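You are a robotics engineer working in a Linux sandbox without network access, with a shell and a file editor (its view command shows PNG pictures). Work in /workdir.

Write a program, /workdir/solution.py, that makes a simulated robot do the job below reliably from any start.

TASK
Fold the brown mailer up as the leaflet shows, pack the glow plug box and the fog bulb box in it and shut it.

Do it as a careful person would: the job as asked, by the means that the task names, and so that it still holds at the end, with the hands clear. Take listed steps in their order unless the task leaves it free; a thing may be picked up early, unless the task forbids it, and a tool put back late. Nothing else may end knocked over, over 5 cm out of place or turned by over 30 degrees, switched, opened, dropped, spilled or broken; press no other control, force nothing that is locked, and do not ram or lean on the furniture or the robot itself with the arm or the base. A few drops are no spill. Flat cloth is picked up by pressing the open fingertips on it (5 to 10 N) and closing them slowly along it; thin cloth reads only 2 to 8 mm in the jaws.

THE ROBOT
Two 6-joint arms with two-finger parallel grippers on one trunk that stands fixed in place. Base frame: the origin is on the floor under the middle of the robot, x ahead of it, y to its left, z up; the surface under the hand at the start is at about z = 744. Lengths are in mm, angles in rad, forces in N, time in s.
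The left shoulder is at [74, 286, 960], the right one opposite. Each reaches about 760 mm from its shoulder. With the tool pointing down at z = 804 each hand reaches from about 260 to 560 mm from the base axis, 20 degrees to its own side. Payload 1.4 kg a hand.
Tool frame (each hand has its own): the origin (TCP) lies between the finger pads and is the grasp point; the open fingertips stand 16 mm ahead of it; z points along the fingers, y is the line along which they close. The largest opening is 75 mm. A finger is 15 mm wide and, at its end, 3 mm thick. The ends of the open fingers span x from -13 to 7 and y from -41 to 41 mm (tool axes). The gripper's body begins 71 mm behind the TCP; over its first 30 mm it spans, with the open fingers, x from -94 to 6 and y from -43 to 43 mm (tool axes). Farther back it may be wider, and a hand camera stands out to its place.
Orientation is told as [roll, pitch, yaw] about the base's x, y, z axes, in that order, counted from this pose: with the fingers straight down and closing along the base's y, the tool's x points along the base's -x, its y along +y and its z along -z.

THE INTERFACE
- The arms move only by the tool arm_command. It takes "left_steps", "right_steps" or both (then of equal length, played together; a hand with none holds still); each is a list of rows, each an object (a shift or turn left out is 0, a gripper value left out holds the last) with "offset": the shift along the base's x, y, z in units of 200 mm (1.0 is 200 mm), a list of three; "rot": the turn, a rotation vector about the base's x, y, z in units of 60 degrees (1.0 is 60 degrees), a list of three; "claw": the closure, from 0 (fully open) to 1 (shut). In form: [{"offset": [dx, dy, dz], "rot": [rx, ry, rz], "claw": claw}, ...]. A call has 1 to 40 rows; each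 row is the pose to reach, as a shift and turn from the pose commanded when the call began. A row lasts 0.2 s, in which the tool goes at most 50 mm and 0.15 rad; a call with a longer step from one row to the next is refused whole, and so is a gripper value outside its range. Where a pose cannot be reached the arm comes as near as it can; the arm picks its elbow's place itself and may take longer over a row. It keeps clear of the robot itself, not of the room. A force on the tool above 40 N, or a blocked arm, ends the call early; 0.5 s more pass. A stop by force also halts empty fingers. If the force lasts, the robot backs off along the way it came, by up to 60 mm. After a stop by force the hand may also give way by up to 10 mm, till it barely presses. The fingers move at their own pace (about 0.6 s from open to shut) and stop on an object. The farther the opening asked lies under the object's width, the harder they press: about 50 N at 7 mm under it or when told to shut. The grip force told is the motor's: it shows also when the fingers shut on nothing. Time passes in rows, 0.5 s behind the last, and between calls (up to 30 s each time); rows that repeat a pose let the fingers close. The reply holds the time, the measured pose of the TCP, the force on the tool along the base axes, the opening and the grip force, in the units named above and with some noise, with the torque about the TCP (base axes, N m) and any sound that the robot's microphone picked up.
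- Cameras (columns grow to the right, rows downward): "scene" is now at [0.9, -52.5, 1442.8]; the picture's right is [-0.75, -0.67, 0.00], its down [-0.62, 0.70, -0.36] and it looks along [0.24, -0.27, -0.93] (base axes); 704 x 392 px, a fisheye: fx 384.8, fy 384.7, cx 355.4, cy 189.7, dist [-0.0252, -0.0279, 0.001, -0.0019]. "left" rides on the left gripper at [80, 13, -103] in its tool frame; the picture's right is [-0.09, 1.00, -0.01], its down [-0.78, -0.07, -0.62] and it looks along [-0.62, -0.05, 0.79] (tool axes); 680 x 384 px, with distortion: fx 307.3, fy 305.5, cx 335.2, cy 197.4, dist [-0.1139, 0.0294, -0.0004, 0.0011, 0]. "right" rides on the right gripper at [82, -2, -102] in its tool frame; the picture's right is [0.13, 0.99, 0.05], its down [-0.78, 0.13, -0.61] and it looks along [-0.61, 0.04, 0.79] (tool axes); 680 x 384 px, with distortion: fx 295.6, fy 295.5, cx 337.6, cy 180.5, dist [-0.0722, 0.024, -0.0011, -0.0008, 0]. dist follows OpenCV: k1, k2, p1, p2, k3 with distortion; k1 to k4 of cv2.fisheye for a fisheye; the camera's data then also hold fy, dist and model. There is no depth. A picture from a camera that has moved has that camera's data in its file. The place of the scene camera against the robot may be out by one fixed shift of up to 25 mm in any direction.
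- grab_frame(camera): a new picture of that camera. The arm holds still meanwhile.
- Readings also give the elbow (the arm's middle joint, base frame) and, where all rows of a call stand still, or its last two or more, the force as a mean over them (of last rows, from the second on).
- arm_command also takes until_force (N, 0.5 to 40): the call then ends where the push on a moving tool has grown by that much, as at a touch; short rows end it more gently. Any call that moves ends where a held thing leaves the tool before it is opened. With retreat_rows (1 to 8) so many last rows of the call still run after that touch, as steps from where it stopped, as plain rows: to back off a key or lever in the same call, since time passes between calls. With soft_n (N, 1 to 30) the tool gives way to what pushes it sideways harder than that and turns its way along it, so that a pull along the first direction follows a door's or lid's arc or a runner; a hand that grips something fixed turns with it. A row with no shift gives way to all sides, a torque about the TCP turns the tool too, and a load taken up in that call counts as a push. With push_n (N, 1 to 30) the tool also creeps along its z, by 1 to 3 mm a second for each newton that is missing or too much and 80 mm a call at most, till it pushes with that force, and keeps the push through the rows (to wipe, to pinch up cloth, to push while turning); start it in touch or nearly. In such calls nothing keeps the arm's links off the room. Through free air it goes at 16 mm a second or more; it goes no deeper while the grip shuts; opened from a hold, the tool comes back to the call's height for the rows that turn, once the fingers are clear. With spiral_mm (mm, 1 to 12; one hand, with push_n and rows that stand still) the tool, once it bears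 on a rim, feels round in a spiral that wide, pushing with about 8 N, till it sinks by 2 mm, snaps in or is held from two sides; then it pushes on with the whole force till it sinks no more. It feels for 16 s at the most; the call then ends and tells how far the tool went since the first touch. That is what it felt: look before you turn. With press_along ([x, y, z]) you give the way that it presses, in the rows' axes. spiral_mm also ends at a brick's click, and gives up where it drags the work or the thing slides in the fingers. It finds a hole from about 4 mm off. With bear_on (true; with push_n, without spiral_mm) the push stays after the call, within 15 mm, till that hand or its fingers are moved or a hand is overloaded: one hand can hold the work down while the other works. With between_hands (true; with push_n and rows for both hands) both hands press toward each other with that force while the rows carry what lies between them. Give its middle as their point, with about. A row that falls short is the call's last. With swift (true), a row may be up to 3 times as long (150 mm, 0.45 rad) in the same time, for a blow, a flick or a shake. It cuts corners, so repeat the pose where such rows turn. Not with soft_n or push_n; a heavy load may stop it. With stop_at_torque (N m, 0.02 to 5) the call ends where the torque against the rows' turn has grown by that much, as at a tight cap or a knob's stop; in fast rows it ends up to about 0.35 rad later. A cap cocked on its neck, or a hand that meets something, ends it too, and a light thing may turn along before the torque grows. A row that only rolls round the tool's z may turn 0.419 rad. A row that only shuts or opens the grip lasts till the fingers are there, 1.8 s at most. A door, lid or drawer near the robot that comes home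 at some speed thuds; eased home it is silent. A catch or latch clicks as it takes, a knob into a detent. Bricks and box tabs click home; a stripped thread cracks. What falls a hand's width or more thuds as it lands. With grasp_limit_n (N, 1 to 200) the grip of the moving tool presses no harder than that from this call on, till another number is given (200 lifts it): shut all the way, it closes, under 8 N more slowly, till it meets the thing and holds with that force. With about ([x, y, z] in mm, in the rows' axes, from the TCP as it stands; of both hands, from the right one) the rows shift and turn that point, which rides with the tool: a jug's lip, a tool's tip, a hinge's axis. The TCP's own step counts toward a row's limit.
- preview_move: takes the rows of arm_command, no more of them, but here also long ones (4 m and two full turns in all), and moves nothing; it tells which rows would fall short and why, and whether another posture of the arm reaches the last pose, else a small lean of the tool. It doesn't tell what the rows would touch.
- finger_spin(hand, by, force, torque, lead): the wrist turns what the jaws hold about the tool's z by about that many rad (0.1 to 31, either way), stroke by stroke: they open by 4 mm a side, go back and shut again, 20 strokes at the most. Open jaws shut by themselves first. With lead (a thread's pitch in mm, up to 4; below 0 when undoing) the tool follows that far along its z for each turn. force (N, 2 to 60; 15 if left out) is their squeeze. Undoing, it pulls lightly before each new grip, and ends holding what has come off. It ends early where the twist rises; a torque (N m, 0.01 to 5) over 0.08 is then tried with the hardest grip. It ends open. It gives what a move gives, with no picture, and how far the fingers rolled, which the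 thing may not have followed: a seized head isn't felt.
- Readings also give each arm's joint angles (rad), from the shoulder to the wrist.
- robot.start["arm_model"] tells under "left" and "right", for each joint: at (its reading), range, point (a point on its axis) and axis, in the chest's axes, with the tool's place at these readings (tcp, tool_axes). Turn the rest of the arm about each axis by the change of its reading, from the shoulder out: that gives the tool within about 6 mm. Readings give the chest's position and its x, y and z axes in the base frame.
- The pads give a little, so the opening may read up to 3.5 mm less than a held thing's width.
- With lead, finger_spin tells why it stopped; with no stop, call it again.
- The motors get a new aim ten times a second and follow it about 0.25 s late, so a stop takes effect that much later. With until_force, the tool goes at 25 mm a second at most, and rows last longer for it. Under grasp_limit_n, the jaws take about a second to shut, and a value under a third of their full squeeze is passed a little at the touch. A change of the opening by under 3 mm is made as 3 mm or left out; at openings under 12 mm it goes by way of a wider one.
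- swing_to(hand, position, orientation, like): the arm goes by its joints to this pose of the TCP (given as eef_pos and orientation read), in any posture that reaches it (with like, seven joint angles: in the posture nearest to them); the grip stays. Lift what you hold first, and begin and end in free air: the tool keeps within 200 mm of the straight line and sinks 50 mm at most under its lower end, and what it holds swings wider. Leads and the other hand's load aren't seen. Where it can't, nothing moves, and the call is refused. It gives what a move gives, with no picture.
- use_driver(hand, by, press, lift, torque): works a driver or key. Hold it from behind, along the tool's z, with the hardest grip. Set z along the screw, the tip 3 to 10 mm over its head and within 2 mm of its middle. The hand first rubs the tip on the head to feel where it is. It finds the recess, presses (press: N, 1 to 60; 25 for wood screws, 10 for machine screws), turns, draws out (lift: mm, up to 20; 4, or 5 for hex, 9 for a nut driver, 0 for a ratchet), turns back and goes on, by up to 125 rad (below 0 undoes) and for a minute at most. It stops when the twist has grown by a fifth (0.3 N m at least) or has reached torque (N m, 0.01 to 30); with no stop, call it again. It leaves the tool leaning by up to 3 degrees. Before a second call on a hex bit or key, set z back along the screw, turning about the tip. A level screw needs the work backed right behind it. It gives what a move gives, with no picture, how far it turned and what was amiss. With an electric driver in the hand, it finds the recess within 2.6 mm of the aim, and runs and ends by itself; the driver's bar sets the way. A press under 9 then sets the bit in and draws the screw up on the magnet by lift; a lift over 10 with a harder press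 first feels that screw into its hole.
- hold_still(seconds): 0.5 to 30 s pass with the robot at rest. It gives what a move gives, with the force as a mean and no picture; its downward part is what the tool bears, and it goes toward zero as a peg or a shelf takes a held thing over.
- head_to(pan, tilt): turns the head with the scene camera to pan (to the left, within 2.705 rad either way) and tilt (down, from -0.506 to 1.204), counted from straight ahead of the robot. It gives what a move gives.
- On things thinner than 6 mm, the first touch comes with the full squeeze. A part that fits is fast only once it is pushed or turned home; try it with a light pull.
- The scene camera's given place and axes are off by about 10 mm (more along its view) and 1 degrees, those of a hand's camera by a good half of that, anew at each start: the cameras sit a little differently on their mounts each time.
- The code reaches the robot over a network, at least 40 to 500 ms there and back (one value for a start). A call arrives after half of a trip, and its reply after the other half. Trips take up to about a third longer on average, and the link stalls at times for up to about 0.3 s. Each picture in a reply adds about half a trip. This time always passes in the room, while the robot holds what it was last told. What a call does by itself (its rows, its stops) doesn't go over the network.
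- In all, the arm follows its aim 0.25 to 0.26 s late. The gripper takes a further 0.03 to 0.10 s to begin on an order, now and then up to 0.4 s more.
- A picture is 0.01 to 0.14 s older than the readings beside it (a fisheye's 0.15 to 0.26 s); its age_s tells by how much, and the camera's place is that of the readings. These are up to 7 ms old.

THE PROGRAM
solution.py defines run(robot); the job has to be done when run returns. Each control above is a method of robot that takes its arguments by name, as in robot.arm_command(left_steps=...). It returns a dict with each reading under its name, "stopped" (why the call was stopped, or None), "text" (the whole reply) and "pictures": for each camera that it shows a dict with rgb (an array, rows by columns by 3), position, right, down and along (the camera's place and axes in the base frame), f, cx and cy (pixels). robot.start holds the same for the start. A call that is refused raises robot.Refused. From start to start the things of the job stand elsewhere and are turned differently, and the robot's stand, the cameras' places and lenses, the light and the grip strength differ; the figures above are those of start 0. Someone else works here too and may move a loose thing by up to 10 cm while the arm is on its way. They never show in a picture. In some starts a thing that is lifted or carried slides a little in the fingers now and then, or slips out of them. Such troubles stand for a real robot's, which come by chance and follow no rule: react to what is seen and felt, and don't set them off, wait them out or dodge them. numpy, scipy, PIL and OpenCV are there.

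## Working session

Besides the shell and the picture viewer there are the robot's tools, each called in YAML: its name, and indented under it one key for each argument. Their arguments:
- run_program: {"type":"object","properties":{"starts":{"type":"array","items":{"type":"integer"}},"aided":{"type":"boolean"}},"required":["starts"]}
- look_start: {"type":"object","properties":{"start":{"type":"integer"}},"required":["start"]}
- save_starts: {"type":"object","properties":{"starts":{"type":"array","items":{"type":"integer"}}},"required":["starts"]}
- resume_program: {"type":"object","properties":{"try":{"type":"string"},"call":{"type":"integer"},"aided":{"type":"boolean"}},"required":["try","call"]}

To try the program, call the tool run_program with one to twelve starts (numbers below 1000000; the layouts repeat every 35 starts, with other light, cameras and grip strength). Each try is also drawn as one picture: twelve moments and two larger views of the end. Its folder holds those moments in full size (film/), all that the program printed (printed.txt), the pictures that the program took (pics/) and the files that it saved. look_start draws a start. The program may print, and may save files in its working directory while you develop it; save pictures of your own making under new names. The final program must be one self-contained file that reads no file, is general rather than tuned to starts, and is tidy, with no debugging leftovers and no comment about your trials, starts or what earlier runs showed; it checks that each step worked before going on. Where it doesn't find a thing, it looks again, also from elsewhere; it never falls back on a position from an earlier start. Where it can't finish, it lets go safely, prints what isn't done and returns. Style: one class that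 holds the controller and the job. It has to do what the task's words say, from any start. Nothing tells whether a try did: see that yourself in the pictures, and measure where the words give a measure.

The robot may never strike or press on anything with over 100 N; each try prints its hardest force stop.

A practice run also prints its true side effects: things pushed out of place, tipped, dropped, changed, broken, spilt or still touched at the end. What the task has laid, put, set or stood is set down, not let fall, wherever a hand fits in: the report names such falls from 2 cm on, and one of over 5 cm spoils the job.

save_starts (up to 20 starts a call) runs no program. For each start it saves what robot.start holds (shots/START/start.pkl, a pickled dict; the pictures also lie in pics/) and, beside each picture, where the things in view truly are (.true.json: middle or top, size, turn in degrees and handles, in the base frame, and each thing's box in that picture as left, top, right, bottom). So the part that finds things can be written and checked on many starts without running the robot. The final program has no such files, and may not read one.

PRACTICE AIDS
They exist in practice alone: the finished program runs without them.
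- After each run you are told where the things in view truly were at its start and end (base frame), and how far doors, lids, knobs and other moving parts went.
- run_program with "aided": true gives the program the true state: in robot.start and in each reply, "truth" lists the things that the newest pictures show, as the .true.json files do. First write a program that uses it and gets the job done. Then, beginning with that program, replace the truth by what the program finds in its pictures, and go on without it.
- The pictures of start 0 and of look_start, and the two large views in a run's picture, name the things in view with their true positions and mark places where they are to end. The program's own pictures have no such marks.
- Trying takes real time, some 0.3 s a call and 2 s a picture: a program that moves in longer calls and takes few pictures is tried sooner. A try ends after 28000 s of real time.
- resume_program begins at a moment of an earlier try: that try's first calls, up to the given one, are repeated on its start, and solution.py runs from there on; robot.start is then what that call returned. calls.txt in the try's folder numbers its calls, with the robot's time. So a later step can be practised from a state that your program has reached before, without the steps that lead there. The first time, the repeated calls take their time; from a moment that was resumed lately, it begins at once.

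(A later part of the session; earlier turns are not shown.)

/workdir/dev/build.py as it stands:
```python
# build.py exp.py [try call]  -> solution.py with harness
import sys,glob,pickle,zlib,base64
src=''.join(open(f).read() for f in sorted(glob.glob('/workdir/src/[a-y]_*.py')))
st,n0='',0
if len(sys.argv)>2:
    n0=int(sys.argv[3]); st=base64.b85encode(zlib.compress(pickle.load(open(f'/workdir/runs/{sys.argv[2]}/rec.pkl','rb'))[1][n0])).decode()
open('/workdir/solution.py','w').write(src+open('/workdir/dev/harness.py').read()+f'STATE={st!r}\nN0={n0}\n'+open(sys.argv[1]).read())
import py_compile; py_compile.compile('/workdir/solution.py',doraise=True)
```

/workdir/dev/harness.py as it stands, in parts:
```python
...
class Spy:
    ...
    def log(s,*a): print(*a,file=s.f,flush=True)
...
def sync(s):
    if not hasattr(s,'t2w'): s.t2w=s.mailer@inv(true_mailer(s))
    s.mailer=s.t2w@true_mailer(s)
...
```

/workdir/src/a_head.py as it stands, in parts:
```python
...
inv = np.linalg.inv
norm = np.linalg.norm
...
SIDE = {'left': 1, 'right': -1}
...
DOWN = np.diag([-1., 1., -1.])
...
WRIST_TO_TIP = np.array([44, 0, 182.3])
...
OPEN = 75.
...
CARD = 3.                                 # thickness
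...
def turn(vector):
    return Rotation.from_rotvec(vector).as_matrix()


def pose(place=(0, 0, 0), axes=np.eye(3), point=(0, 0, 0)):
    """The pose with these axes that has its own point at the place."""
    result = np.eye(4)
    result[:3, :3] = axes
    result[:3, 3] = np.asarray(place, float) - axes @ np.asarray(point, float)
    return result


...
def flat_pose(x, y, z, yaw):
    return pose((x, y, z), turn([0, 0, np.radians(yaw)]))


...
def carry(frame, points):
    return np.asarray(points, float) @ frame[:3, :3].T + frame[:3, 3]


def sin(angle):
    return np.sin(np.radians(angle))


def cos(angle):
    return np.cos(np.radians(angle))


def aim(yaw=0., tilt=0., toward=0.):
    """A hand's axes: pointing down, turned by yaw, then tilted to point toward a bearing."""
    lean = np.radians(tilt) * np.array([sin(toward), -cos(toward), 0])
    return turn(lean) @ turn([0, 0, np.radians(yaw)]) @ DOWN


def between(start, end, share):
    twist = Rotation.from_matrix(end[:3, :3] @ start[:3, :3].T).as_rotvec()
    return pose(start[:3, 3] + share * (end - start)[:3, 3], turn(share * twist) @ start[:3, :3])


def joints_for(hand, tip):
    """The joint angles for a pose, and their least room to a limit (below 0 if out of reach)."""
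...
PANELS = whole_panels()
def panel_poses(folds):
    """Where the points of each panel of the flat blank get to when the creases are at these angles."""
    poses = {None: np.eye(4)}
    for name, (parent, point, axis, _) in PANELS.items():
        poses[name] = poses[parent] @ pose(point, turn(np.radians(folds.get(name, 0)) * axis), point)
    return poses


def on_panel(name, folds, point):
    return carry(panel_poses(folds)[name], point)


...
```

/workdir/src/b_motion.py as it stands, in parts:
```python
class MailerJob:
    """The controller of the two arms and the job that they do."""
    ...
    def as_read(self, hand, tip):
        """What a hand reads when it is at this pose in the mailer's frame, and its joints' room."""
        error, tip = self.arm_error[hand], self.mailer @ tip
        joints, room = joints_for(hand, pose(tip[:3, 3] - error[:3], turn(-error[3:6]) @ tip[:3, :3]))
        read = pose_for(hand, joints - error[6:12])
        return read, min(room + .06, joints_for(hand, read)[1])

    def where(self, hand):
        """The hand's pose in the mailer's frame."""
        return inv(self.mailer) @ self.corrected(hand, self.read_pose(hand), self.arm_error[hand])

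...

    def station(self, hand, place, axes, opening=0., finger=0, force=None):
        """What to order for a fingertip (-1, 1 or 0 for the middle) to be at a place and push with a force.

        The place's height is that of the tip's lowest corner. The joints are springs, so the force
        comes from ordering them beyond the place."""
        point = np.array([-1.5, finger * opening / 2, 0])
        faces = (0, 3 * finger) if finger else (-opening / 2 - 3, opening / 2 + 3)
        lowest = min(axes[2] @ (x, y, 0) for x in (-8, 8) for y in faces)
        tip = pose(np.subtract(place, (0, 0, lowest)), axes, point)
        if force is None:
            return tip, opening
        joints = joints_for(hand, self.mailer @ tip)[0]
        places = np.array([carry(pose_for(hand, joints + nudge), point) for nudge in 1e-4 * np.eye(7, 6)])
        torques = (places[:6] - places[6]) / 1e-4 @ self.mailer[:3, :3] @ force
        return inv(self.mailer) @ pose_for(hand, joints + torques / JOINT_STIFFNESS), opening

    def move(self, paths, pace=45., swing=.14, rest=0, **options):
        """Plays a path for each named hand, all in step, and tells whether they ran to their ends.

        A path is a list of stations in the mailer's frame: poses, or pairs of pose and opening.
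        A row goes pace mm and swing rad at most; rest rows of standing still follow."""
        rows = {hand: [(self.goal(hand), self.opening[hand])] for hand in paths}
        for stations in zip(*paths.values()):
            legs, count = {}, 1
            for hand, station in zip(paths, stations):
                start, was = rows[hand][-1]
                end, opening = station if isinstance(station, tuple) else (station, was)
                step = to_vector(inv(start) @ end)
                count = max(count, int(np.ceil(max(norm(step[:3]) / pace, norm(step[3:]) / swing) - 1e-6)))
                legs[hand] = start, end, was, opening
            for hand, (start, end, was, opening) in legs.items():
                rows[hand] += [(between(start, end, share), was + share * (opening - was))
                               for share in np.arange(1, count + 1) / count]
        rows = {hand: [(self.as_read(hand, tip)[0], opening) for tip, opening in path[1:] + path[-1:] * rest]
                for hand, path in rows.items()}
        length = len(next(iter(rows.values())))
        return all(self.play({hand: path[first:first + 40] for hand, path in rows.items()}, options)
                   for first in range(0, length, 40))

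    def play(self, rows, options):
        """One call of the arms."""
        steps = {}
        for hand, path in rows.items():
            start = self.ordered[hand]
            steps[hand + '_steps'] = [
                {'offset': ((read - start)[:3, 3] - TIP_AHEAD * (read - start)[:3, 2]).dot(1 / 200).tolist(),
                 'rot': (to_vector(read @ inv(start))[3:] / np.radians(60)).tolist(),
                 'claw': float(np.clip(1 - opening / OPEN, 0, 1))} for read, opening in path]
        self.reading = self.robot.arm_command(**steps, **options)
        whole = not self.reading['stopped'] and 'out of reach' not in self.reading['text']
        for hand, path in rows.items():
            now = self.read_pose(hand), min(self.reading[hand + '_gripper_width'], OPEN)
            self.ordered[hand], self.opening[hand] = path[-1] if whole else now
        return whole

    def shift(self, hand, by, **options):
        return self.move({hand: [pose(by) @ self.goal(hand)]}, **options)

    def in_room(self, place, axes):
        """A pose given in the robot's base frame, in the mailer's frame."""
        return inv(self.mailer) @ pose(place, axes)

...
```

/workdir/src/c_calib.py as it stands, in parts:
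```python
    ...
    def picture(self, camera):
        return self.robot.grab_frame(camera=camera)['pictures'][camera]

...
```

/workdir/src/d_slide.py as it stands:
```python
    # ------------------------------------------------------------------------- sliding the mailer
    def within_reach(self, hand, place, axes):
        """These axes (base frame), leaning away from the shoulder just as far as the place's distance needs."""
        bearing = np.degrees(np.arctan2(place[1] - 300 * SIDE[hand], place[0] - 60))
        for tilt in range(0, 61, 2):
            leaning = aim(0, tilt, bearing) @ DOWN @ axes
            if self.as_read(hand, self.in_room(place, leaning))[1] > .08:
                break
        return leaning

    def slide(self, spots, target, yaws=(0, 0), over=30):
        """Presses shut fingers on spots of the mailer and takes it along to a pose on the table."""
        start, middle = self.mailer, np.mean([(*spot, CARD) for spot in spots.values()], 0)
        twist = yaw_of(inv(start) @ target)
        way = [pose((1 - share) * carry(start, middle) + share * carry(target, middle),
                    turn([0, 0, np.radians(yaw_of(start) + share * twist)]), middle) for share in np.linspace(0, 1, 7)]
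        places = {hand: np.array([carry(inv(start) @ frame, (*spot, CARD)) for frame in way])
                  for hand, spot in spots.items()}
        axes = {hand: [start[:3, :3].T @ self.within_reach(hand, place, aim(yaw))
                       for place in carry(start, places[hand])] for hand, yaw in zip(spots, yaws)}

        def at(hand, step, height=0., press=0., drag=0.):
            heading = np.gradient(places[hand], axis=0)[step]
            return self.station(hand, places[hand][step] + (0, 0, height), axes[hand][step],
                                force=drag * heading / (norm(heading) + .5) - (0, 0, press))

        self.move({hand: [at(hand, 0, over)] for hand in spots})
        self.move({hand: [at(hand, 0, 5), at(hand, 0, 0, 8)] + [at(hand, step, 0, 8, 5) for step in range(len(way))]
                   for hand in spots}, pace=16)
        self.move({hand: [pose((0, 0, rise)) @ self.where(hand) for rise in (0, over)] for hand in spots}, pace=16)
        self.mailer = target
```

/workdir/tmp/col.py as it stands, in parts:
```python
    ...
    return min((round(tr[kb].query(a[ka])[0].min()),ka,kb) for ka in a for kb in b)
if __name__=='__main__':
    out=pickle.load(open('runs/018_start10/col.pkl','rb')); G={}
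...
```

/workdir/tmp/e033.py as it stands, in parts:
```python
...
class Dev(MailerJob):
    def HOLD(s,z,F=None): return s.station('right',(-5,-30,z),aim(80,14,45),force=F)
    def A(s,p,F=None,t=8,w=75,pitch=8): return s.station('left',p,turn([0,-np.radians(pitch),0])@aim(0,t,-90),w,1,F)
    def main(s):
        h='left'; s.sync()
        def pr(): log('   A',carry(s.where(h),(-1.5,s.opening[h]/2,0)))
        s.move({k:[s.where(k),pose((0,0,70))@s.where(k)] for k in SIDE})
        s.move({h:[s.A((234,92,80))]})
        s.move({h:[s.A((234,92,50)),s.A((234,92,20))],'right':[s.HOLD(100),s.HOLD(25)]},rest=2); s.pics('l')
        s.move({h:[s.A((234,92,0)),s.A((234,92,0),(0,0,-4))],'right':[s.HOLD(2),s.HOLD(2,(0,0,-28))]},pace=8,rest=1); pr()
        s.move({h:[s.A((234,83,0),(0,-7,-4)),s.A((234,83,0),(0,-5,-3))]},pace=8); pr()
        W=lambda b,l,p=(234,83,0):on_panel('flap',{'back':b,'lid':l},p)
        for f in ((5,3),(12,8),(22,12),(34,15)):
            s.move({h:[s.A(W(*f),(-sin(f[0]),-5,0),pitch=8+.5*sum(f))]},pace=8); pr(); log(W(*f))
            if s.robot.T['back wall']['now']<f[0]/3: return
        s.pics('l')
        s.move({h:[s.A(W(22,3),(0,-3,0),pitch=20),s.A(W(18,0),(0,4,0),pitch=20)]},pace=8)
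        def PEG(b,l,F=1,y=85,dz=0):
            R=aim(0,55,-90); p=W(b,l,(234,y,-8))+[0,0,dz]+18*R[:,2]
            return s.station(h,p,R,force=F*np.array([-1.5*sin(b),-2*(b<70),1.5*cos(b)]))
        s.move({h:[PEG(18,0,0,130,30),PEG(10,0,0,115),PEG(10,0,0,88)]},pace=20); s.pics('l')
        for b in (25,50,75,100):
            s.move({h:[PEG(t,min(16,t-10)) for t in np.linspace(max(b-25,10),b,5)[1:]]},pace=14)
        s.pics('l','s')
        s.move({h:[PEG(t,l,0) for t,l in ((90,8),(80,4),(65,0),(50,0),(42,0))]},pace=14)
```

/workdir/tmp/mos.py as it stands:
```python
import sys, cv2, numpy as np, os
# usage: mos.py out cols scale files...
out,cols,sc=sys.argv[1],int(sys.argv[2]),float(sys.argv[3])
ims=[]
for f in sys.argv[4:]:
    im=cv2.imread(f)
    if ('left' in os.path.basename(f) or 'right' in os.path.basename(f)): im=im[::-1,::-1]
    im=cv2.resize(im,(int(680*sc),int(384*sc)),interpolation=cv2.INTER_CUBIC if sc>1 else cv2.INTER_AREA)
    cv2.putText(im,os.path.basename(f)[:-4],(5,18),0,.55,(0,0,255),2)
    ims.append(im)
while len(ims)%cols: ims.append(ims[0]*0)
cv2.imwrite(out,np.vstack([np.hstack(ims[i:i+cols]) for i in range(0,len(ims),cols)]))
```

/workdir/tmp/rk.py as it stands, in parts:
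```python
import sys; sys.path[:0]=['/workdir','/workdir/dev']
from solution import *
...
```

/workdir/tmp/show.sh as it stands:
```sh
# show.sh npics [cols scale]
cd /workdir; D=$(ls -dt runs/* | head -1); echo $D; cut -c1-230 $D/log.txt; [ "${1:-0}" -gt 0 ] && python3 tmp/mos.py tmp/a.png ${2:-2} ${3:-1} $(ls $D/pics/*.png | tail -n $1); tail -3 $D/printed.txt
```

resume_program:
  try: "033_start10"
  call: 115
  aided: true

```text
start 10: the program ran to its end; ended at 283 s after 64 calls; force stops 0; side effects: pk mailer is still touched; picture: runs/035_start10/film.png
truly, at the start (base frame, mm): brown mailer middle [429.0, -73.0, 749.0], turned -90.0 degrees; glow plug box middle [341.0, -331.0, 760.0], turned 115.0 degrees; brown mailer inside top [433.0, -73.0, 751.0], turned -90.0 degrees; fog bulb box middle [407.0, 386.0, 761.0], turned -118.0 degrees; brown mailer right front ear middle [348.0, -193.0, 749.0], turned to -0.0 degrees (shut 90.0, open 0.0); brown mailer left front ear middle [347.0, 46.0, 749.0], turned to -0.0 degrees (shut 90.0, open 0.0); brown mailer right outer wall middle [430.0, -198.0, 749.0], turned to -0.0 degrees (shut 90.0, open 0.0); brown mailer right wall top middle [430.0, -228.0, 749.0], turned to 0.0 degrees (shut 90.0, open 0.0); brown mailer right inner wall middle [430.0, -258.0, 749.0], turned to 0.0 degrees (shut 90.0, open 0.0); brown mailer left inner wall middle [429.0, 111.0, 749.0], turned to 0.0 degrees (shut 90.0, open 0.0); brown mailer left wall top middle [429.0, 81.0, 749.0], turned to 0.0 degrees (shut 90.0, open 0.0); brown mailer left outer wall middle [429.0, 52.0, 749.0], turned to -0.0 degrees (shut 90.0, open 0.0); brown mailer front wall middle [347.0, -74.0, 749.0], turned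 to 0.0 degrees (shut 90.0, open 0.0); brown mailer right back ear middle [511.0, -193.0, 749.0], turned to 0.0 degrees (shut 90.0, open 0.0); brown mailer left back ear middle [511.0, 46.0, 749.0], turned to 0.0 degrees (shut 90.0, open 0.0); brown mailer back wall middle [512.0, -73.0, 749.0], turned to -0.0 degrees (shut 90.0, open 0.0)
truly, at the end (base frame, mm): brown mailer middle [371.0, 8.0, 749.0], turned -62.0 degrees; fog bulb box middle [407.0, 386.0, 761.0], turned -118.0 degrees; brown mailer tuck flap middle [585.0, 121.0, 758.0], turned to 0.2 degrees (shut 90.0, open 0.0); brown mailer front wall middle [307.0, -26.0, 770.0], turned to 52.9 degrees (shut 90.0, open 0.0); brown mailer left lid wing middle [468.0, 179.0, 754.0], turned to -0.0 degrees (shut 90.0, open 0.0); brown mailer lid middle [516.0, 84.0, 754.0], turned to -0.4 degrees (shut 90.0, open 0.0); brown mailer right front ear middle [373.0, -116.0, 781.0], turned to 50.8 degrees (shut 90.0, open 0.0); brown mailer right outer wall middle [429.0, -103.0, 749.0], turned to 0.0 degrees (shut 90.0, open 0.0); brown mailer back wall middle [445.0, 46.0, 751.0], turned to 2.9 degrees (shut 90.0, open 0.0); brown mailer right wall top middle [443.0, -129.0, 749.0], turned to 0.1 degrees (shut 90.0, open 0.0); brown mailer right back ear middle [499.0, -60.0, 751.0], turned to 0.1 degrees (shut 90.0, open 0.0); brown mailer right inner wall middle [457.0, -155.0, 749.0], turned to -0.0 degrees (shut 90.0, open 0.0); brown mailer left outer wall middle [313.0, 118.0, 749.0], turned to 0.0 degrees (shut 90.0, open 0.0); brown mailer left back ear middle [388.0, 152.0, 751.0], turned to 0.1 degrees (shut 90.0, open 0.0); brown mailer left front ear middle [252.0, 80.0, 769.0], turned to 0.0 degrees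 (shut 90.0, open 0.0); brown mailer right lid wing middle [567.0, -9.0, 754.0], turned to -0.0 degrees (shut 90.0, open 0.0)
truly, parts that move: brown mailer right front ear turns from 90 (shut) to 0 (open) degrees: -0 at the start, -0 to 50.8 on the way, 50.8 at the end; brown mailer left front ear turns from 90 (shut) to 0 (open) degrees: -0 at the start, -0 to -0 on the way, 0 at the end; brown mailer right outer wall turns from 90 (shut) to 0 (open) degrees: -0 at the start, -0 to 0.1 on the way, 0 at the end; brown mailer right wall top turns from 90 (shut) to 0 (open) degrees: 0 at the start, 0 to 0.1 on the way, 0.1 at the end; brown mailer right inner wall turns from 90 (shut) to 0 (open) degrees: 0 at the start, 0 to 0 on the way, -0 at the end; brown mailer left inner wall turns from 90 (shut) to 0 (open) degrees: 0 at the start, 0 to 0 on the way, 0 at the end; brown mailer left wall top turns from 90 (shut) to 0 (open) degrees: 0 at the start, 0 to 0.4 on the way, 0.4 at the end; brown mailer left outer wall turns from 90 (shut) to 0 (open) degrees: -0 at the start, -0 to 0.2 on the way, 0 at the end
```

```bash
cd /workdir && sh tmp/show.sh 0 | grep -E '^R|!!|Error'
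```

```text
R 8 5 8 0.5 1.4 1.0 0.0/-0.0:2.6 1.4/0.8:2.4 3.1/2.0:2.1 5.2/3.7:1.6 7.3/5.4:1.3 9.2/6.9:0.8 0.5/-0.4:53.3
R 6 3 8 1 1.5 0.5 0.2/-0.2:1.8 0.2/-0.2:9.3 0.2/-0.2:16.5
R 6 3 3 1 0.6 0.8 0.2/-0.2:2.2 1.5/1.0:2.7 -0.0/0.4:16.0
R 6 3 3 0 0.8 0.6 0.2/0.4:1.0 1.1/0.5:1.6 2.5/1.5:1.7 4.3/3.1:1.4 6.1/4.5:1.0 8.3/6.1:0.5 10.4/7.6:-0.3 13.1/9.8:-0.8 16.8/11.3:-1.2
R 6 3 15 1 2.3 0.6 1.9/-0.0:-3.9 3.1/0.4:-2.9 4.7/1.6:-2.9 6.6/3.1:-3.2 8.5/4.6:-2.9 10.6/6.2:-3.3 12.6/7.7:-3.4 15.5/10.0:-3.7 18.6/11.9:-3.9
R 6 3 22 0.5 3.3 0.5 2.1/-1.0:-2.4 3.5/-0.6:-1.9 5.1/0.6:-2.2 7.1/2.2:-2.4 9.0/3.6:-2.4 10.8/5.1:-2.2 12.8/6.6:-2.5 15.6/8.4:-2.4 2.8/-0.4:69.3
```

```bash
cd /workdir
cat > tmp/e.py <<'E'
SHOW=[]
class Dev(MailerJob):
    def HOLD(s,z,F=None): return s.station('left',(18,28,z),aim(-10,25,-90),force=F)
    def main(s):
        h='right'; T=s.robot.T; w=75
        for t,N,L,Y in ((7,4,20,0),(7,4,20,6),(7,4,20,-6),(7,7,20,0),(7,4,10,0),(7,4,30,0)):
            s.sync(); A=lambda p,F=None,k=0:s.station(h,np.subtract(p,(0,0,8*sin(L*k))),turn([np.radians(L*k),0,0])@aim(90+Y*k,t,0),w,1,F)
            s.move({h:[A((-115,-70,20))],'left':[s.HOLD(15)]},rest=1)
            s.move({h:[A((-113,-70,0)),A((-113,-70,0),(0,0,-3))],'left':[s.HOLD(2),s.HOLD(2,(0,0,-28))]},pace=8,rest=1)
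            z=lambda:carry(s.where(h),(-1.5,w/2,0))[2]
            z0=z()
            s.move({h:[A((-109.5,-70,0),(6,0,-4)),A((-109.5,-70,0),(4,0,-3))]},pace=8); o=['%.1f'%(z()-z0)]
            for k,u in ((5,0),(7,1),(10,1),(12,1),(14,1),(16,1),(18,1),(20,1),(22,1)):
                s.move({h:[A((-109.5+k*k/106,-70,k),(4+u*(N-3),0,0),u)]}); a=T['front wall']['now']
                o.append('%.1f:%.1f'%(a,z()-z0-53*sin(a)))
                if a>15.5 or (k>6 and a<1.2): break
            log('R',t,N,L,Y,*o)
            s.move({h:[A((-115,-70,20),None,1)],'left':[s.HOLD(2)]},pace=20)
E
python3 dev/build.py tmp/e.py 015_start10 63
```

```text
(no output)
```

resume_program:
  try: "015_start10"
  call: 63
  aided: true

```text
start 10: the program ran to its end; ended at 163 s after 36 calls; force stops 0; side effects: pk mailer is still touched; picture: runs/036_start10/film.png
truly, at the start (base frame, mm): brown mailer middle [429.0, -73.0, 749.0], turned -90.0 degrees; glow plug box middle [341.0, -331.0, 760.0], turned 115.0 degrees; brown mailer inside top [433.0, -73.0, 751.0], turned -90.0 degrees; fog bulb box middle [407.0, 386.0, 761.0], turned -118.0 degrees; brown mailer right front ear middle [348.0, -193.0, 749.0], turned to -0.0 degrees (shut 90.0, open 0.0); brown mailer left front ear middle [347.0, 46.0, 749.0], turned to -0.0 degrees (shut 90.0, open 0.0); brown mailer right outer wall middle [430.0, -198.0, 749.0], turned to -0.0 degrees (shut 90.0, open 0.0); brown mailer right wall top middle [430.0, -228.0, 749.0], turned to 0.0 degrees (shut 90.0, open 0.0); brown mailer right inner wall middle [430.0, -258.0, 749.0], turned to 0.0 degrees (shut 90.0, open 0.0); brown mailer left inner wall middle [429.0, 111.0, 749.0], turned to 0.0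 degrees (shut 90.0, open 0.0); brown mailer left wall top middle [429.0, 81.0, 749.0], turned to 0.0 degrees (shut 90.0, open 0.0); brown mailer left outer wall middle [429.0, 52.0, 749.0], turned to -0.0 degrees (shut 90.0, open 0.0); brown mailer front wall middle [347.0, -74.0, 749.0], turned to 0.0 degrees (shut 90.0, open 0.0); brown mailer right back ear middle [511.0, -193.0, 749.0], turned to 0.0 degrees (shut 90.0, open 0.0); brown mailer left back ear middle [511.0, 46.0, 749.0], turned to 0.0 degrees (shut 90.0, open 0.0); brown mailer back wall middle [512.0, -73.0, 749.0], turned to -0.0 degrees (shut 90.0, open 0.0)
truly, at the end (base frame, mm): brown mailer middle [391.0, -11.0, 749.0], turned -93.0 degrees; glow plug box middle [341.0, -331.0, 760.0], turned 115.0 degrees; brown mailer inside top [395.0, -11.0, 751.0], turned -93.0 degrees; fog bulb box middle [407.0, 386.0, 761.0], turned -118.0 degrees; brown mailer right front ear middle [303.0, -126.0, 749.0], turned to 0.0 degrees (shut 90.0, open 0.0); brown mailer back wall middle [474.0, -16.0, 749.0], turned to 0.0 degrees (shut 90.0, open 0.0); brown mailer front wall middle [309.0, -6.0, 749.0], turned to -0.0 degrees (shut 90.0, open 0.0); brown mailer left outer wall middle [398.0, 114.0, 749.0], turned to 0.1 degrees (shut 90.0, open 0.0); brown mailer right outer wall middle [384.0, -136.0, 749.0], turned to 0.1 degrees (shut 90.0, open 0.0); brown mailer left back ear middle [480.0, 104.0, 749.0], turned to 0.1 degrees (shut 90.0, open 0.0); brown mailer left wall top middle [400.0, 144.0, 749.0], turned to 0.4 degrees (shut 90.0, open 0.0); brown mailer left front ear middle [316.0, 113.0, 749.0], turned to 0.0 degrees (shut 90.0, open 0.0); brown mailer left inner wall middle [402.0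, 173.0, 750.0], turned to 0.0 degrees (shut 90.0, open 0.0); brown mailer lid middle [555.0, -20.0, 749.0], turned to -0.0 degrees (shut 90.0, open 0.0); brown mailer right back ear middle [466.0, -135.0, 749.0], turned to 0.0 degrees (shut 90.0, open 0.0); brown mailer left lid wing middle [563.0, 86.0, 749.0], turned to 0.0 degrees (shut 90.0, open 0.0)
truly, parts that move: brown mailer right front ear turns from 90 (shut) to 0 (open) degrees: -0 at the start, -0 to -0 on the way, 0 at the end; brown mailer left front ear turns from 90 (shut) to 0 (open) degrees: -0 at the start, -0 to -0 on the way, 0 at the end; brown mailer right outer wall turns from 90 (shut) to 0 (open) degrees: -0 at the start, -0 to 0.1 on the way, 0.1 at the end; brown mailer right wall top turns from 90 (shut) to 0 (open) degrees: 0 at the start, 0 to 0.1 on the way, 0.1 at the end; brown mailer right inner wall turns from 90 (shut) to 0 (open) degrees: 0 at the start, 0 to 0 on the way, -0 at the end; brown mailer left inner wall turns from 90 (shut) to 0 (open) degrees: 0 at the start, 0 to 0 on the way, 0 at the end; brown mailer left wall top turns from 90 (shut) to 0 (open) degrees: 0 at the start, 0 to 0.4 on the way, 0.4 at the end; brown mailer left outer wall turns from 90 (shut) to 0 (open) degrees: -0 at the start, -0 to 0.1 on the way, 0.1 at the end
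```

```bash
cd /workdir && sh tmp/show.sh 0 | grep -E '^R|!!|Error'
```

```text
R 7 4 20 0 0.1 0.8:0.7 -0.0:5.7
R 7 4 20 6 -0.0 0.5:1.0 0.2:7.0
R 7 4 20 -6 0.2 1.9:0.7 -0.0:5.6
R 7 7 20 0 0.2 1.2:1.1 0.9:9.0
R 7 4 10 0 -0.1 1.8:0.4 0.9:5.9
R 7 4 30 0 0.3 2.0:0.3 -0.0:5.8
```

```bash
cd /workdir
python3 - <<'E'
s=open('tmp/e033.py').read()
s=s.replace("t=8,w=75,pitch=8","t=6,w=75,pitch=3").replace(",pitch=8+.5*sum(f)","").replace("((5,3),(12,8),(22,12),(34,15))","((12,8),(22,13),(32,16))").replace("(-sin(f[0]),-5,0)","(-sin(f[0]),-4,0)").replace(",pitch=20","")
s=s.replace("s.move({h:[s.A(W(*f)","s.move({h:[s.A(W(f[0]-5,f[1]-2.5),(0,-4,0)),s.A(W(*f)")
open('tmp/e.py','w').write(s)
E
python3 dev/build.py tmp/e.py 029_start10 111
```

```text
(no output)
```

resume_program:
  try: "029_start10"
  call: 111
  aided: true

```text
start 10: the program ran to its end; ended at 226 s after 20 calls; force stops 0; side effects: pk mailer is still touched; picture: runs/037_start10/film.png
truly, at the start (base frame, mm): brown mailer middle [429.0, -73.0, 749.0], turned -90.0 degrees; glow plug box middle [341.0, -331.0, 760.0], turned 115.0 degrees; brown mailer inside top [433.0, -73.0, 751.0], turned -90.0 degrees; fog bulb box middle [407.0, 386.0, 761.0], turned -118.0 degrees; brown mailer right front ear middle [348.0, -193.0, 749.0], turned to -0.0 degrees (shut 90.0, open 0.0); brown mailer left front ear middle [347.0, 46.0, 749.0], turned to -0.0 degrees (shut 90.0, open 0.0); brown mailer right outer wall middle [430.0, -198.0, 749.0], turned to -0.0 degrees (shut 90.0, open 0.0); brown mailer right wall top middle [430.0, -228.0, 749.0], turned to 0.0 degrees (shut 90.0, open 0.0); brown mailer right inner wall middle [430.0, -258.0, 749.0], turned to 0.0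 degrees (shut 90.0, open 0.0); brown mailer left inner wall middle [429.0, 111.0, 749.0], turned to 0.0 degrees (shut 90.0, open 0.0); brown mailer left wall top middle [429.0, 81.0, 749.0], turned to 0.0 degrees (shut 90.0, open 0.0); brown mailer left outer wall middle [429.0, 52.0, 749.0], turned to -0.0 degrees (shut 90.0, open 0.0); brown mailer front wall middle [347.0, -74.0, 749.0], turned to 0.0 degrees (shut 90.0, open 0.0); brown mailer right back ear middle [511.0, -193.0, 749.0], turned to 0.0 degrees (shut 90.0, open 0.0); brown mailer left back ear middle [511.0, 46.0, 749.0], turned to 0.0 degrees (shut 90.0, open 0.0); brown mailer back wall middle [512.0, -73.0, 749.0], turned to -0.0 degrees (shut 90.0, open 0.0)
truly, at the end (base frame, mm): brown mailer middle [361.0, -30.0, 749.0], turned -42.0 degrees; brown mailer inside top [364.0, -27.0, 751.0], turned -42.0 degrees; fog bulb box middle [407.0, 386.0, 761.0], turned -118.0 degrees; brown mailer tuck flap middle [499.0, 121.0, 860.0], turned to -0.1 degrees (shut 90.0, open 0.0); brown mailer front wall middle [312.0, -84.0, 770.0], turned to 52.1 degrees (shut 90.0, open 0.0); brown mailer back wall middle [414.0, 27.0, 765.0], turned to 36.1 degrees (shut 90.0, open 0.0); brown mailer right outer wall middle [453.0, -115.0, 749.0], turned to 0.1 degrees (shut 90.0, open 0.0); brown mailer right front ear middle [404.0, -147.0, 781.0], turned to 50.5 degrees (shut 90.0, open 0.0); brown mailer lid middle [458.0, 75.0, 814.0], turned to 0.9 degrees (shut 90.0, open 0.0); brown mailer right back ear middle [501.0, -54.0, 764.0], turned to 0.1 degrees (shut 90.0, open 0.0); brown mailer left lid wing middle [380.0, 148.0, 814.0], turned to 0.0 degrees (shut 90.0, open 0.0); brown mailer left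 outer wall middle [269.0, 54.0, 749.0], turned to 0.0 degrees (shut 90.0, open 0.0); brown mailer left front ear middle [224.0, -3.0, 769.0], turned to 0.0 degrees (shut 90.0, open 0.0); brown mailer left back ear middle [324.0, 107.0, 764.0], turned to 0.1 degrees (shut 90.0, open 0.0); brown mailer right lid wing middle [537.0, 5.0, 814.0], turned to 0.0 degrees (shut 90.0, open 0.0); brown mailer left wall top middle [247.0, 74.0, 749.0], turned to 0.4 degrees (shut 90.0, open 0.0)
truly, parts that move: brown mailer right front ear turns from 90 (shut) to 0 (open) degrees: -0 at the start, -0 to 50.8 on the way, 50.5 at the end; brown mailer left front ear turns from 90 (shut) to 0 (open) degrees: -0 at the start, -0 to -0 on the way, 0 at the end; brown mailer right outer wall turns from 90 (shut) to 0 (open) degrees: -0 at the start, -0 to 0.1 on the way, 0.1 at the end; brown mailer right wall top turns from 90 (shut) to 0 (open) degrees: 0 at the start, 0 to 0.1 on the way, 0.1 at the end; brown mailer right inner wall turns from 90 (shut) to 0 (open) degrees: 0 at the start, 0 to 0 on the way, -0 at the end; brown mailer left inner wall turns from 90 (shut) to 0 (open) degrees: 0 at the start, 0 to 0 on the way, 0 at the end; brown mailer left wall top turns from 90 (shut) to 0 (open) degrees: 0 at the start, 0 to 0.4 on the way, 0.4 at the end; brown mailer left outer wall turns from 90 (shut) to 0 (open) degrees: -0 at the start, -0 to 0.2 on the way, 0 at the end
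```

```bash
cd /workdir && sh tmp/show.sh 4 2 .7
```

```text
runs/037_start10
112 l(14 45 67) e(1.2 -5.7 -1.1) F(-1 -0 -1) w0 r(-65 -53 118) e(11.4 2.7 -1.6) F(0 0 -1) w75 M(-9 1 2|0/0) 
113 l(232 55 85) e(-0.9 -0.9 1.0) F(-2 -1 0) w75 M(-9 1 2|0/0) 
114 l(232 55 25) e(-1.8 -0.1 3.6) F(-1 1 2) w75 r(-5 -31 27) e(1.2 0.7 -0.5) F(-0 -0 0) w0 M(-9 1 2|0/0) 
116 l(232 55 0) e(-1.6 -0.2 4.1) F(1 -1 4) w75 r(-45 -33 -19) e(29.2 0.3 15.4) F(0 1 35) w0 M(-9 1 2|0/0) 
   A [232.7  92.4   0.6]
117 l(235 23 6) e(-5.6 20.2 -0.7) F(-0 4 3) w75 M(-9 1 2|0/0) 
   A [231.3  80.5   1.4]
118 l(225 28 62) e(-0.9 15.1 -8.5) F(0 4 -3) w75 M(-9 1 2|0/0) B=10 L=7
   A [226.2  80.   49. ]
[225.8  83.   53.7]
119 l(207 28 100) e(1.4 14.6 -7.1) F(4 2 -1) w75 M(-9 1 2|0/0) B=20 L=12
   A [210.6  79.6  88. ]
[208.5  83.   91.5]
120 l(184 28 129) e(3.4 14.4 -6.3) F(-2 4 -3) w75 M(-8 0 2|-1/0) B=32 L=12
   A [189.3  79.5 118.4]
[185.9  83.  121.1]
122 l(222 64 57) e(-0.1 -3.5 2.9) F(-5 0 -0) w75 M(-8 0 2|-1/0) B=7 L=-2
123 l(231 73 15) e(-3.1 3.7 -1.6) F(-4 3 2) w0 M(-8 0 2|-1/0) B=7
125 l(202 66 96) e(4.0 4.8 -7.7) F(2 5 -1) w0 M(-6 -1 2|-3/0) B=28 L=8
126 l(144 67 150) e(2.5 3.9 -6.7) F(2 4 -1) w0 M(-6 -1 2|-3/0) B=55 L=11
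127 l(71 70 171) e(12.4 0.9 -4.3) F(6 2 -3) w0 M(-6 -1 2|-3/0) B=79 L=10 T=-2
128 l(-6 72 161) e(48.4 -1.4 0.3) F(6 26 10) w0 M(-34 -28 2|18/0) B=70 L=11 T=-5 !! the right forearm leant on something, up to 20 N
131 l(193 70 105) e(0.5 0.5 -0.7) F(-2 -1 0) w0 M(-34 -28 2|18/0) B=36 !! the right forearm leant on something, up to 19 N
t= 225.9
```

View /workdir/tmp/a.png

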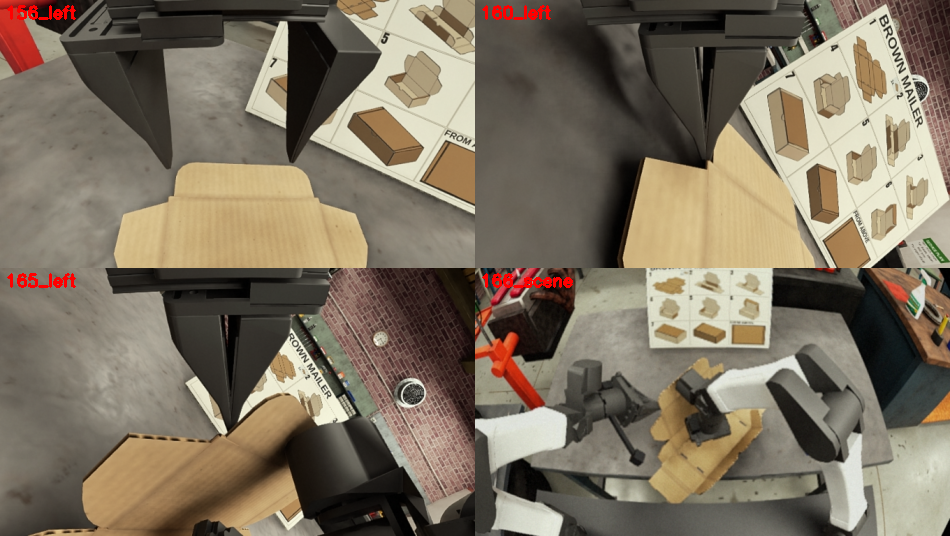

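```bash
cd /workdir
cat > dev/dry.py <<'E'
# offline check: python3 dev/dry.py X yaw "folds-dict" "stmt; stmt"
import sys,glob; sys.path[:0]=['/workdir/dev']
exec(''.join(open(f).read() for f in sorted(glob.glob('/workdir/src/[a-y]_*.py'))))
from scipy.spatial import cKDTree
import traceback
def box(x,y,z,st=7): return np.stack(np.meshgrid(*[np.linspace(a,b,max(2,int(abs(b-a)/st)+1)) for a,b in(x,y,z)]),-1).reshape(-1,3)
def cyl(c,r,z): return np.array([[c[0]+r*cos(a),c[1]+r*sin(a),k] for a in range(0,360,20) for k in np.arange(z[0],z[1],7)])
def parts(w,C={}):
    w=int(w/4)*4
    if w not in C:
        f=[]
        for z in np.arange(0,88,5):
            x0=np.interp(z,[0,20,40,60,75,82],[-10,-18,-32,-52,-75,-94]); t=np.interp(z,[0,20,40,60,80],[2.5,7,15,22,24])
            for sg in(1,-1): f.append(box((x0,7),(sg*w/2,sg*(w/2+t)),(-z,-z)))
        f=np.vstack(f)
        C[w]=dict(finger=f[f[:,2]<-44],body=box((-94,6),(-43,43),(-87,-117)),wrist=cyl((-44,0),30,(-215,-117)),cam=np.vstack([box((68,100),(-22,22),(-112,-145)),box((0,70),(-8,8),(-130,-150))]))
    return C[w]
J5=box((-25,90),(-30,30),(-28,100),10)
def world(h,T,w):
    d={k:carry(T,v) for k,v in parts(w).items()}; q=joints_for(h,T)[0]; W=T[:3,3]-T[:3,:3]@WRIST_TO_TIP
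    d['j5']=carry(pose(W,turn([0,0,q[0]])@turn([0,q[1]+q[2]+q[3]-np.pi,0])),J5); return d
PP={}
for k,(_,_,_,o) in PANELS.items():
    g=box((o[:,0].min(),o[:,0].max()),(o[:,1].min(),o[:,1].max()),(1.5,1.5),5)[::2]; PP[k]=g[[cv2.pointPolygonTest(o.astype('f'),tuple(p[:2]),False)>=0 for p in g]]
class Dry(MailerJob):
    def __init__(s,X,yaw,folds):
        s.mailer=flat_pose(X,0,748,yaw); s.folds=dict(folds); s.arm_error={h:np.zeros(18) for h in SIDE}; s.opening={h:OPEN for h in SIDE}
        s.ordered={h:pose((230,400*g,960),aim(30*g)) for h,g in SIDE.items()}; s.calls=[]
    def read_pose(s,h): return s.ordered[h]
    def station(s,h,p,a,o=0.,f=0,force=None): return MailerJob.station(s,h,p,a,o,f,force if FF else None)
    def look(s,*a,**k): return True
    def play(s,rows,options):
        fr=[f for f in traceback.extract_stack() if f.name not in('play','move','<genexpr>','shift')][-1]
        n=len(next(iter(rows.values()))); full={h:rows.get(h,[(s.ordered[h],s.opening[h])]*n) for h in SIDE}
        s.calls.append((fr.name,list(rows),full,dict(s.folds),s.mailer))
        for h,p in rows.items(): s.ordered[h],s.opening[h]=p[-1]
        s.reading={'text':'click','stopped':None,**{h+'_gripper_width':max(s.opening[h],2.) for h in SIDE}}
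        return True
    def report(s):
        for i,(name,hands,rows,f0,M) in enumerate(s.calls):
            f1=s.calls[i+1][3] if i+1<len(s.calls) else s.folds; n=len(rows['left']); bad={}
            def note(key,v,lim,k):
                if v<lim and v<bad.get(key,(99,))[0]: bad[key]=(v,k)
            for k in sorted({*range(0,n,2),n-1}):
                for h in hands: note(h[0]+' room',100*joints_for(h,rows[h][k][0])[1],5,k)
                if FF: continue
                W={h:world(h,*rows[h][k]) for h in SIDE}; u=(k+1)/n
                P=panel_poses({p:(1-u)*f0.get(p,0)+u*f1.get(p,0) for p in PANELS}); names=[p for p in PP for _ in PP[p]]
                tree=cKDTree(np.vstack([carry(M@P[p],PP[p]) for p in PP]))
                note('hands',cKDTree(np.vstack(list(W['left'].values()))).query(np.vstack(list(W['right'].values())),distance_upper_bound=40)[0].min(),28,k)
                for h in SIDE:
                    for part,pts in W[h].items():
                        d,j=tree.query(pts,distance_upper_bound=15)
                        if d.min()<15: note(f'{h[0]}.{part}~{names[j[d.argmin()]]}',d.min(),10,k)
                        note(f'{h[0]}.{part}~beam',norm(np.maximum(0,np.maximum(pts-[156,360,920],[-100,-360,860]-pts)),axis=1).min(),15,k)
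                        note(f'{h[0]}.{part}~table',pts[:,2].min()-748,12,k)
            if bad: print('FF'*FF,i,name,'; '.join(f'{k} {v:.0f}@{r}/{n}' for k,(v,r) in bad.items()))
if __name__=='__main__':
  for X in map(float,sys.argv[1].split(',')):
    print('X',X)
    for FF in (0,1):
        s=Dry(X,float(sys.argv[2]),eval(sys.argv[3])); exec(sys.argv[4]); s.report()
E
python3 - <<'E'
s=open('/workdir/src/b_motion.py').read()
s=s.replace('''    def move(self, paths''','''    def sided(self, hand, place, axes, opening=0., finger=0, force=None):
        """A station told as for the left hand; the right hand gets its mirror image."""
        flip = np.diag([1, SIDE[hand], 1])
        return self.station(hand, flip @ place, flip @ axes @ flip, opening, finger * SIDE[hand],
                            None if force is None else flip @ force)

    def move(self, paths''')
open('/workdir/src/b_motion.py','w').write(s)
s=open('/workdir/src/a_head.py').read()
s=s.replace('''def on_panel(name, folds, point):
    return carry(panel_poses(folds)[name], point)
''','''def on_panel(name, point, *angles):
    """Where a point of a (left) panel is with the creases from the floor out to it at these angles."""
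    chain = [name if name in PANELS else 'left ' + name]
    while PANELS[chain[0]][0] != 'floor':
        chain.insert(0, PANELS[chain[0]][0])
    return carry(panel_poses(dict(zip(chain, angles)))[chain[-1]], point)
''')
s=s.replace('''def between(''','''def pitched(axes, pitch):
    """These axes swung to point farther ahead."""
    return turn([0, -np.radians(pitch), 0]) @ axes


def between(''')
open('/workdir/src/a_head.py','w').write(s)
s=open('/workdir/dev/harness.py').read()
s+='''
LONG={k:{'front':'front wall','back':'back wall','flap':'tuck flap'}.get(k,k.replace('outer','outer wall').replace('inner','inner wall').replace('top','wall top').replace('wing','lid wing')) for k in PANELS}
def true_look(s,*a,**k):
    s.picture('scene'); s.sync()
    for k,v in LONG.items():
        if v in s.robot.fresh: s.folds[k]=s.robot.T[v]['now']
    return True
if not hasattr(MailerJob,'look'): MailerJob.look=true_look
'''
open('/workdir/dev/harness.py','w').write(s)
E
cat > src/e_fold.py <<'E'
    # ------------------------------------------------------------------------ ways to handle card
    def hold_down(self, hand, spot, axes, force=24., over=110):
        """Presses shut fingers on a spot of the mailer."""
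        self.move({hand: [self.sided(hand, (*spot, z), axes) for z in (over, 25)]})
        self.move({hand: [self.sided(hand, (*spot, CARD), axes, force=(0, 0, -push)) for push in (0, 3, force)]}, pace=10)

    def withdraw(self, *hands, over=110):
        """Takes the load off hands, lifts them and brings them to their sides of the mailer."""
        eased = {hand: self.where(hand) for hand in hands}
        self.move({hand: [eased[hand], pose((0, 0, max(over - eased[hand][2, 3], 1))) @ eased[hand],
                          self.in_room((330, 290 * SIDE[hand], self.mailer[2, 3] + 150), aim(0, 10, 0))]
                   for hand in hands}, pace=35)

    def lift_edge(self, hand, way, pushes, pitches, opening):
        """Sets the outer fingertip on the table beside an edge, and takes the edge along a way by friction."""
        def at(place, force=None, pitch=pitches[0]):
            return self.sided(hand, place, pitched(aim(0, 6, -90), pitch), opening, 1, force)

        beside = way[0] + (0, 8, 0)
        self.move({hand: [at(beside + (0, 0, z)) for z in (80, 15)]})
        self.move({hand: [at(beside), at(beside, (0, 0, -4))]}, pace=8, rest=1)
        self.move({hand: [at(way[0], (0, -7, -4)), at(way[0], (0, -5, -3))]}, pace=8)
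        self.move({hand: list(map(at, way, pushes, pitches))[1:]}, pace=8)

    # ------------------------------------------------------------------------ front and back wall
    def raise_front(self):
        """The wall's crease is too stiff to lift it by its edge, so an ear serves as a handle."""
        hand, ear = 'right', 'right front ear'
        self.hold_down('left', (-22, 48), aim(-25, 25, -100))
        angles = np.arange(0, 61, 10)
        way = [on_panel('front ear', (-80, 148.2, 0), 0, angle) for angle in angles]
        self.lift_edge(hand, way, -4.5 * np.c_[0 * angles, cos(angles), sin(angles)], 0 * angles, 60)
        self.folds[ear] = 25

        def under(angle, depth, push):
            place = on_panel('front ear', (-84, 148.2, 0), 0, angle) - (0, 0, depth)
            return self.sided(hand, place, aim(0, 15, -90), min(60, 105 - angle), 1, (0, -push * cos(angle), 0))

        self.move({hand: [self.sided(hand, place, aim(0, 10, -90), 60, 1) for place in ((-80, 135, 52), (-84, 156, 30), (-84, 156, 6))]
                   + [under(angle, max(15, angle - 58), 2) for angle in (22, 35, 50, 65, 80)]}, pace=10)
        self.folds[ear] = 75
        pitch = np.interp(self.mailer[0, 3], (335, 395), (20, 32))

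        def handle(angle, opening=0., pull=0.):
            return self.sided(hand, on_panel('front', (-88, 96, 20), angle), aim(0, pitch - angle, 0), opening,
                              force=(pull * sin(angle), 0, pull * cos(angle)))

        self.move({hand: [handle(0, 24)]}, pace=10)
        self.move({hand: [handle(0)]}, rest=1)
        self.folds[ear] = 90
        self.move({hand: [handle(angle, pull=4) for angle in (10, 20, 30, 42)] + [handle(28)]}, pace=8)
        self.folds['front'] = 22
        self.move({hand: [handle(28, 24)]}, rest=1)
        self.shift(hand, (0, 0, 55))
        self.folds[ear] = 51

    def push_front(self):
        hand = 'right'

        def behind(angle, push=0., off=(0, 0, 0)):
            tilt = np.interp(angle, (10, 50), (15, 22))
            place = on_panel('front', (-109.5, 66, 0), angle) + 12 * np.array([sin(min(tilt, 90 - angle)), 0, -cos(tilt)])
            axes = aim(0, np.interp(angle, (30, 100), (12, 20)), -90) @ DOWN @ aim(-90, tilt, 0)
            return self.sided(hand, place + off, axes, OPEN, -1, (push, 0, push * cos(angle) / 3))

        start = self.folds['front']
        self.move({hand: [behind(start, off=(-14, 0, z)) for z in (75, 0)]}, pace=30)
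        self.move({hand: [behind(angle, np.interp(angle, (30, 70), (7, 4))) for angle in np.linspace(start, 92, 8)]}, pace=8)
        self.folds['front'] = 90
        self.move({hand: [behind(angle, 1.5) for angle in (80, 70, 60, 50)] + [behind(50, off=(-8, 0, 0))]}, pace=6)
        self.folds['front'] = 53
        self.withdraw(*SIDE)

    def raise_back(self):
        """Lifts the lid, and the back wall with it, by the side of the tuck flap."""
        hand = 'left'
        self.hold_down('right', (-25, 55), aim(5, 28, -80), 20)
        angles = np.r_[0:71:5, 60, 50, 42]
        bends = np.r_[np.minimum(.65 * angles[:-3], 12), 7, 3, 0]
        way = [on_panel('flap', (234, 83, 0), *both) for both in zip(angles, bends)]
        self.lift_edge(hand, way, np.c_[-sin(angles), 0 * angles - 4, 0 * angles], np.maximum(angles + bends - 30, 3), OPEN)
        self.folds['back'] = 70
        self.shift(hand, (0, 30, 0), pace=10)
        self.folds['back'] = 38
        self.withdraw(hand, over=230)
        self.withdraw('right')

E
python3 dev/dry.py 335,395 32 "{}" "s.raise_front(); s.push_front(); s.raise_back()"
```

```text
X 335.0
 0 hold_down l.cam~beam 10@10/11
 1 hold_down l.cam~beam 10@4/5
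 2 lift_edge l.cam~beam 10@0/10
 3 lift_edge l.cam~beam 10@0/4
 4 lift_edge l.cam~beam 10@0/2
 5 lift_edge l.cam~beam 10@0/12
 6 raise_front l.cam~beam 10@0/17
 7 raise_front l.cam~beam 10@0/4
 8 raise_front l.cam~beam 10@0/2
 9 raise_front l.cam~beam 10@0/10
 10 raise_front l.cam~beam 10@0/2
 11 raise_front l.cam~beam 10@0/2
 12 push_front l.cam~beam 10@0/15
 13 push_front l.cam~beam 10@0/14
 14 push_front l.cam~beam 10@0/10
 15 withdraw l.cam~beam 10@0/20
 17 hold_down r.body~right front ear 8@2/5
 18 lift_edge r.body~right front ear 8@0/7
 19 lift_edge r.body~right front ear 8@0/4
 20 lift_edge r.body~right front ear 8@0/2
 21 lift_edge r.body~right front ear 8@2/40
 22 lift_edge r.body~right front ear 8@2/10; l.finger~flap 8@8/10
 23 raise_back l.finger~flap 4@0/3; r.body~right front ear 8@0/3
 24 withdraw r.body~right front ear 8@0/11
 25 withdraw r.body~right front ear 8@0/12
X 395.0
 17 hold_down r.body~right front ear 8@2/5
 18 lift_edge r.body~right front ear 8@0/9; l room -15@6/9
 19 lift_edge r.body~right front ear 8@0/4
 20 lift_edge r.body~right front ear 8@0/2
 21 lift_edge r.body~right front ear 8@2/40
 22 lift_edge r.body~right front ear 8@2/10; l.finger~flap 8@8/10
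 23 raise_back l.finger~flap 4@0/3; r.body~right front ear 8@0/3
 24 withdraw r.body~right front ear 8@0/12; l room 2@4/12
 25 withdraw r.body~right front ear 8@0/12
FF 18 lift_edge l room -15@6/9
```

```bash
cd /workdir && python3 - <<'E'
s=open('src/b_motion.py').read()
s=s.replace('''    def station(self''','''    def within_reach(self, hand, tip, point=(0, 0, 0), room=.03):
        """The pose, leaning about its point away from the shoulder as far as the wrist's range needs."""
        place = carry(tip, point)
        out = place - carry(inv(self.mailer), (60, 300 * SIDE[hand], 0))
        for tilt in range(50):
            leaning = pose(place, aim(0, tilt, np.degrees(np.arctan2(out[1], out[0]))) @ DOWN @ tip[:3, :3], point)
            if self.as_read(hand, leaning)[1] > room:
                return leaning
        return tip

    def station(self''')
s=s.replace("tip = pose(np.subtract(place, (0, 0, lowest)), axes, point)","tip = self.within_reach(hand, pose(np.subtract(place, (0, 0, lowest)), axes, point), point, .05)")
s=s.replace("""        rows = {hand: [(self.as_read(hand, tip)[0], opening) for tip, opening in path[1:] + path[-1:] * rest]
                for hand, path in rows.items()}""","""        rows = {hand: [(self.as_read(hand, self.within_reach(hand, tip))[0], opening)
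                       for tip, opening in path[1:] + path[-1:] * rest] for hand, path in rows.items()}""")
s=s.replace("""        lowest = min(axes[2] @ (x, y, 0) for x in (-8, 8) for y in faces)
        tip = self.within_reach(hand, pose(np.subtract(place, (0, 0, lowest)), axes, point), point, .05)
""","""        tip = self.within_reach(hand, pose(place, axes, point), point, .05)
        tip[2, 3] -= min(tip[2, :3] @ (x, y, 0) for x in (-8, 8) for y in faces)
""")
open('src/b_motion.py','w').write(s)
s=open('src/d_slide.py').read()
i=s.index("    def within_reach"); j=s.index("    def slide")
s=s[:i]+s[j:]
i=s.index("        axes = {hand: [start"); j=s.index("\n        def at(")
s=s[:i]+s[j:]
s=s.replace("axes[hand][step],","start[:3, :3].T @ aim(),").replace(", yaws=(0, 0)","")
open('src/d_slide.py','w').write(s)
s=open('src/e_fold.py').read()
s=s.replace("(-22, 48), aim(-25, 25, -100)","(-22, 50), aim(-36, 27, -105)").replace("(-25, 55), aim(5, 28, -80)","(-15, 48), aim(5, 28, -75)")
open('src/e_fold.py','w').write(s)
E
python3 dev/dry.py 335,395 32 "{}" "s.raise_front(); s.push_front(); s.raise_back()"
cat > tmp/e.py <<'E'
SHOW=['front','back','lid','flap']
class Dev(MailerJob):
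    def main(s):
        s.look(); s.move({h:[s.station(h,(30,130*g,120),aim())] for h,g in SIDE.items()})
        s.slide({'left':(90,120),'right':(-30,-120)},flat_pose(375,0,s.mailer[2,3],34)); s.withdraw(*SIDE)
        s.look(); s.raise_front(); s.look(); s.push_front(); s.look(); s.raise_back(); s.look()
E
python3 dev/build.py tmp/e.py 027_start10 74
```

```text
X 335.0
 0 hold_down l.cam~beam 12@10/11
 1 hold_down l.cam~beam 12@4/5
 2 lift_edge l.cam~beam 12@0/10
 3 lift_edge l.cam~beam 12@0/4
 4 lift_edge l.cam~beam 12@0/2
 5 lift_edge l.cam~beam 12@0/12
 6 raise_front l.cam~beam 12@0/17
 7 raise_front l.cam~beam 12@0/4
 8 raise_front l.cam~beam 12@0/2
 9 raise_front l.cam~beam 12@0/10
 10 raise_front l.cam~beam 12@0/2
 11 raise_front l.cam~beam 12@0/2
 12 push_front l.cam~beam 12@0/15
 13 push_front l.cam~beam 12@0/14
 14 push_front l.cam~beam 12@0/10
 15 withdraw l.cam~beam 12@0/19
 22 lift_edge l.finger~flap 8@8/10
 23 raise_back l.finger~flap 4@0/3
X 395.0
 22 lift_edge l.finger~flap 8@8/10
 23 raise_back l.finger~flap 4@0/3
```

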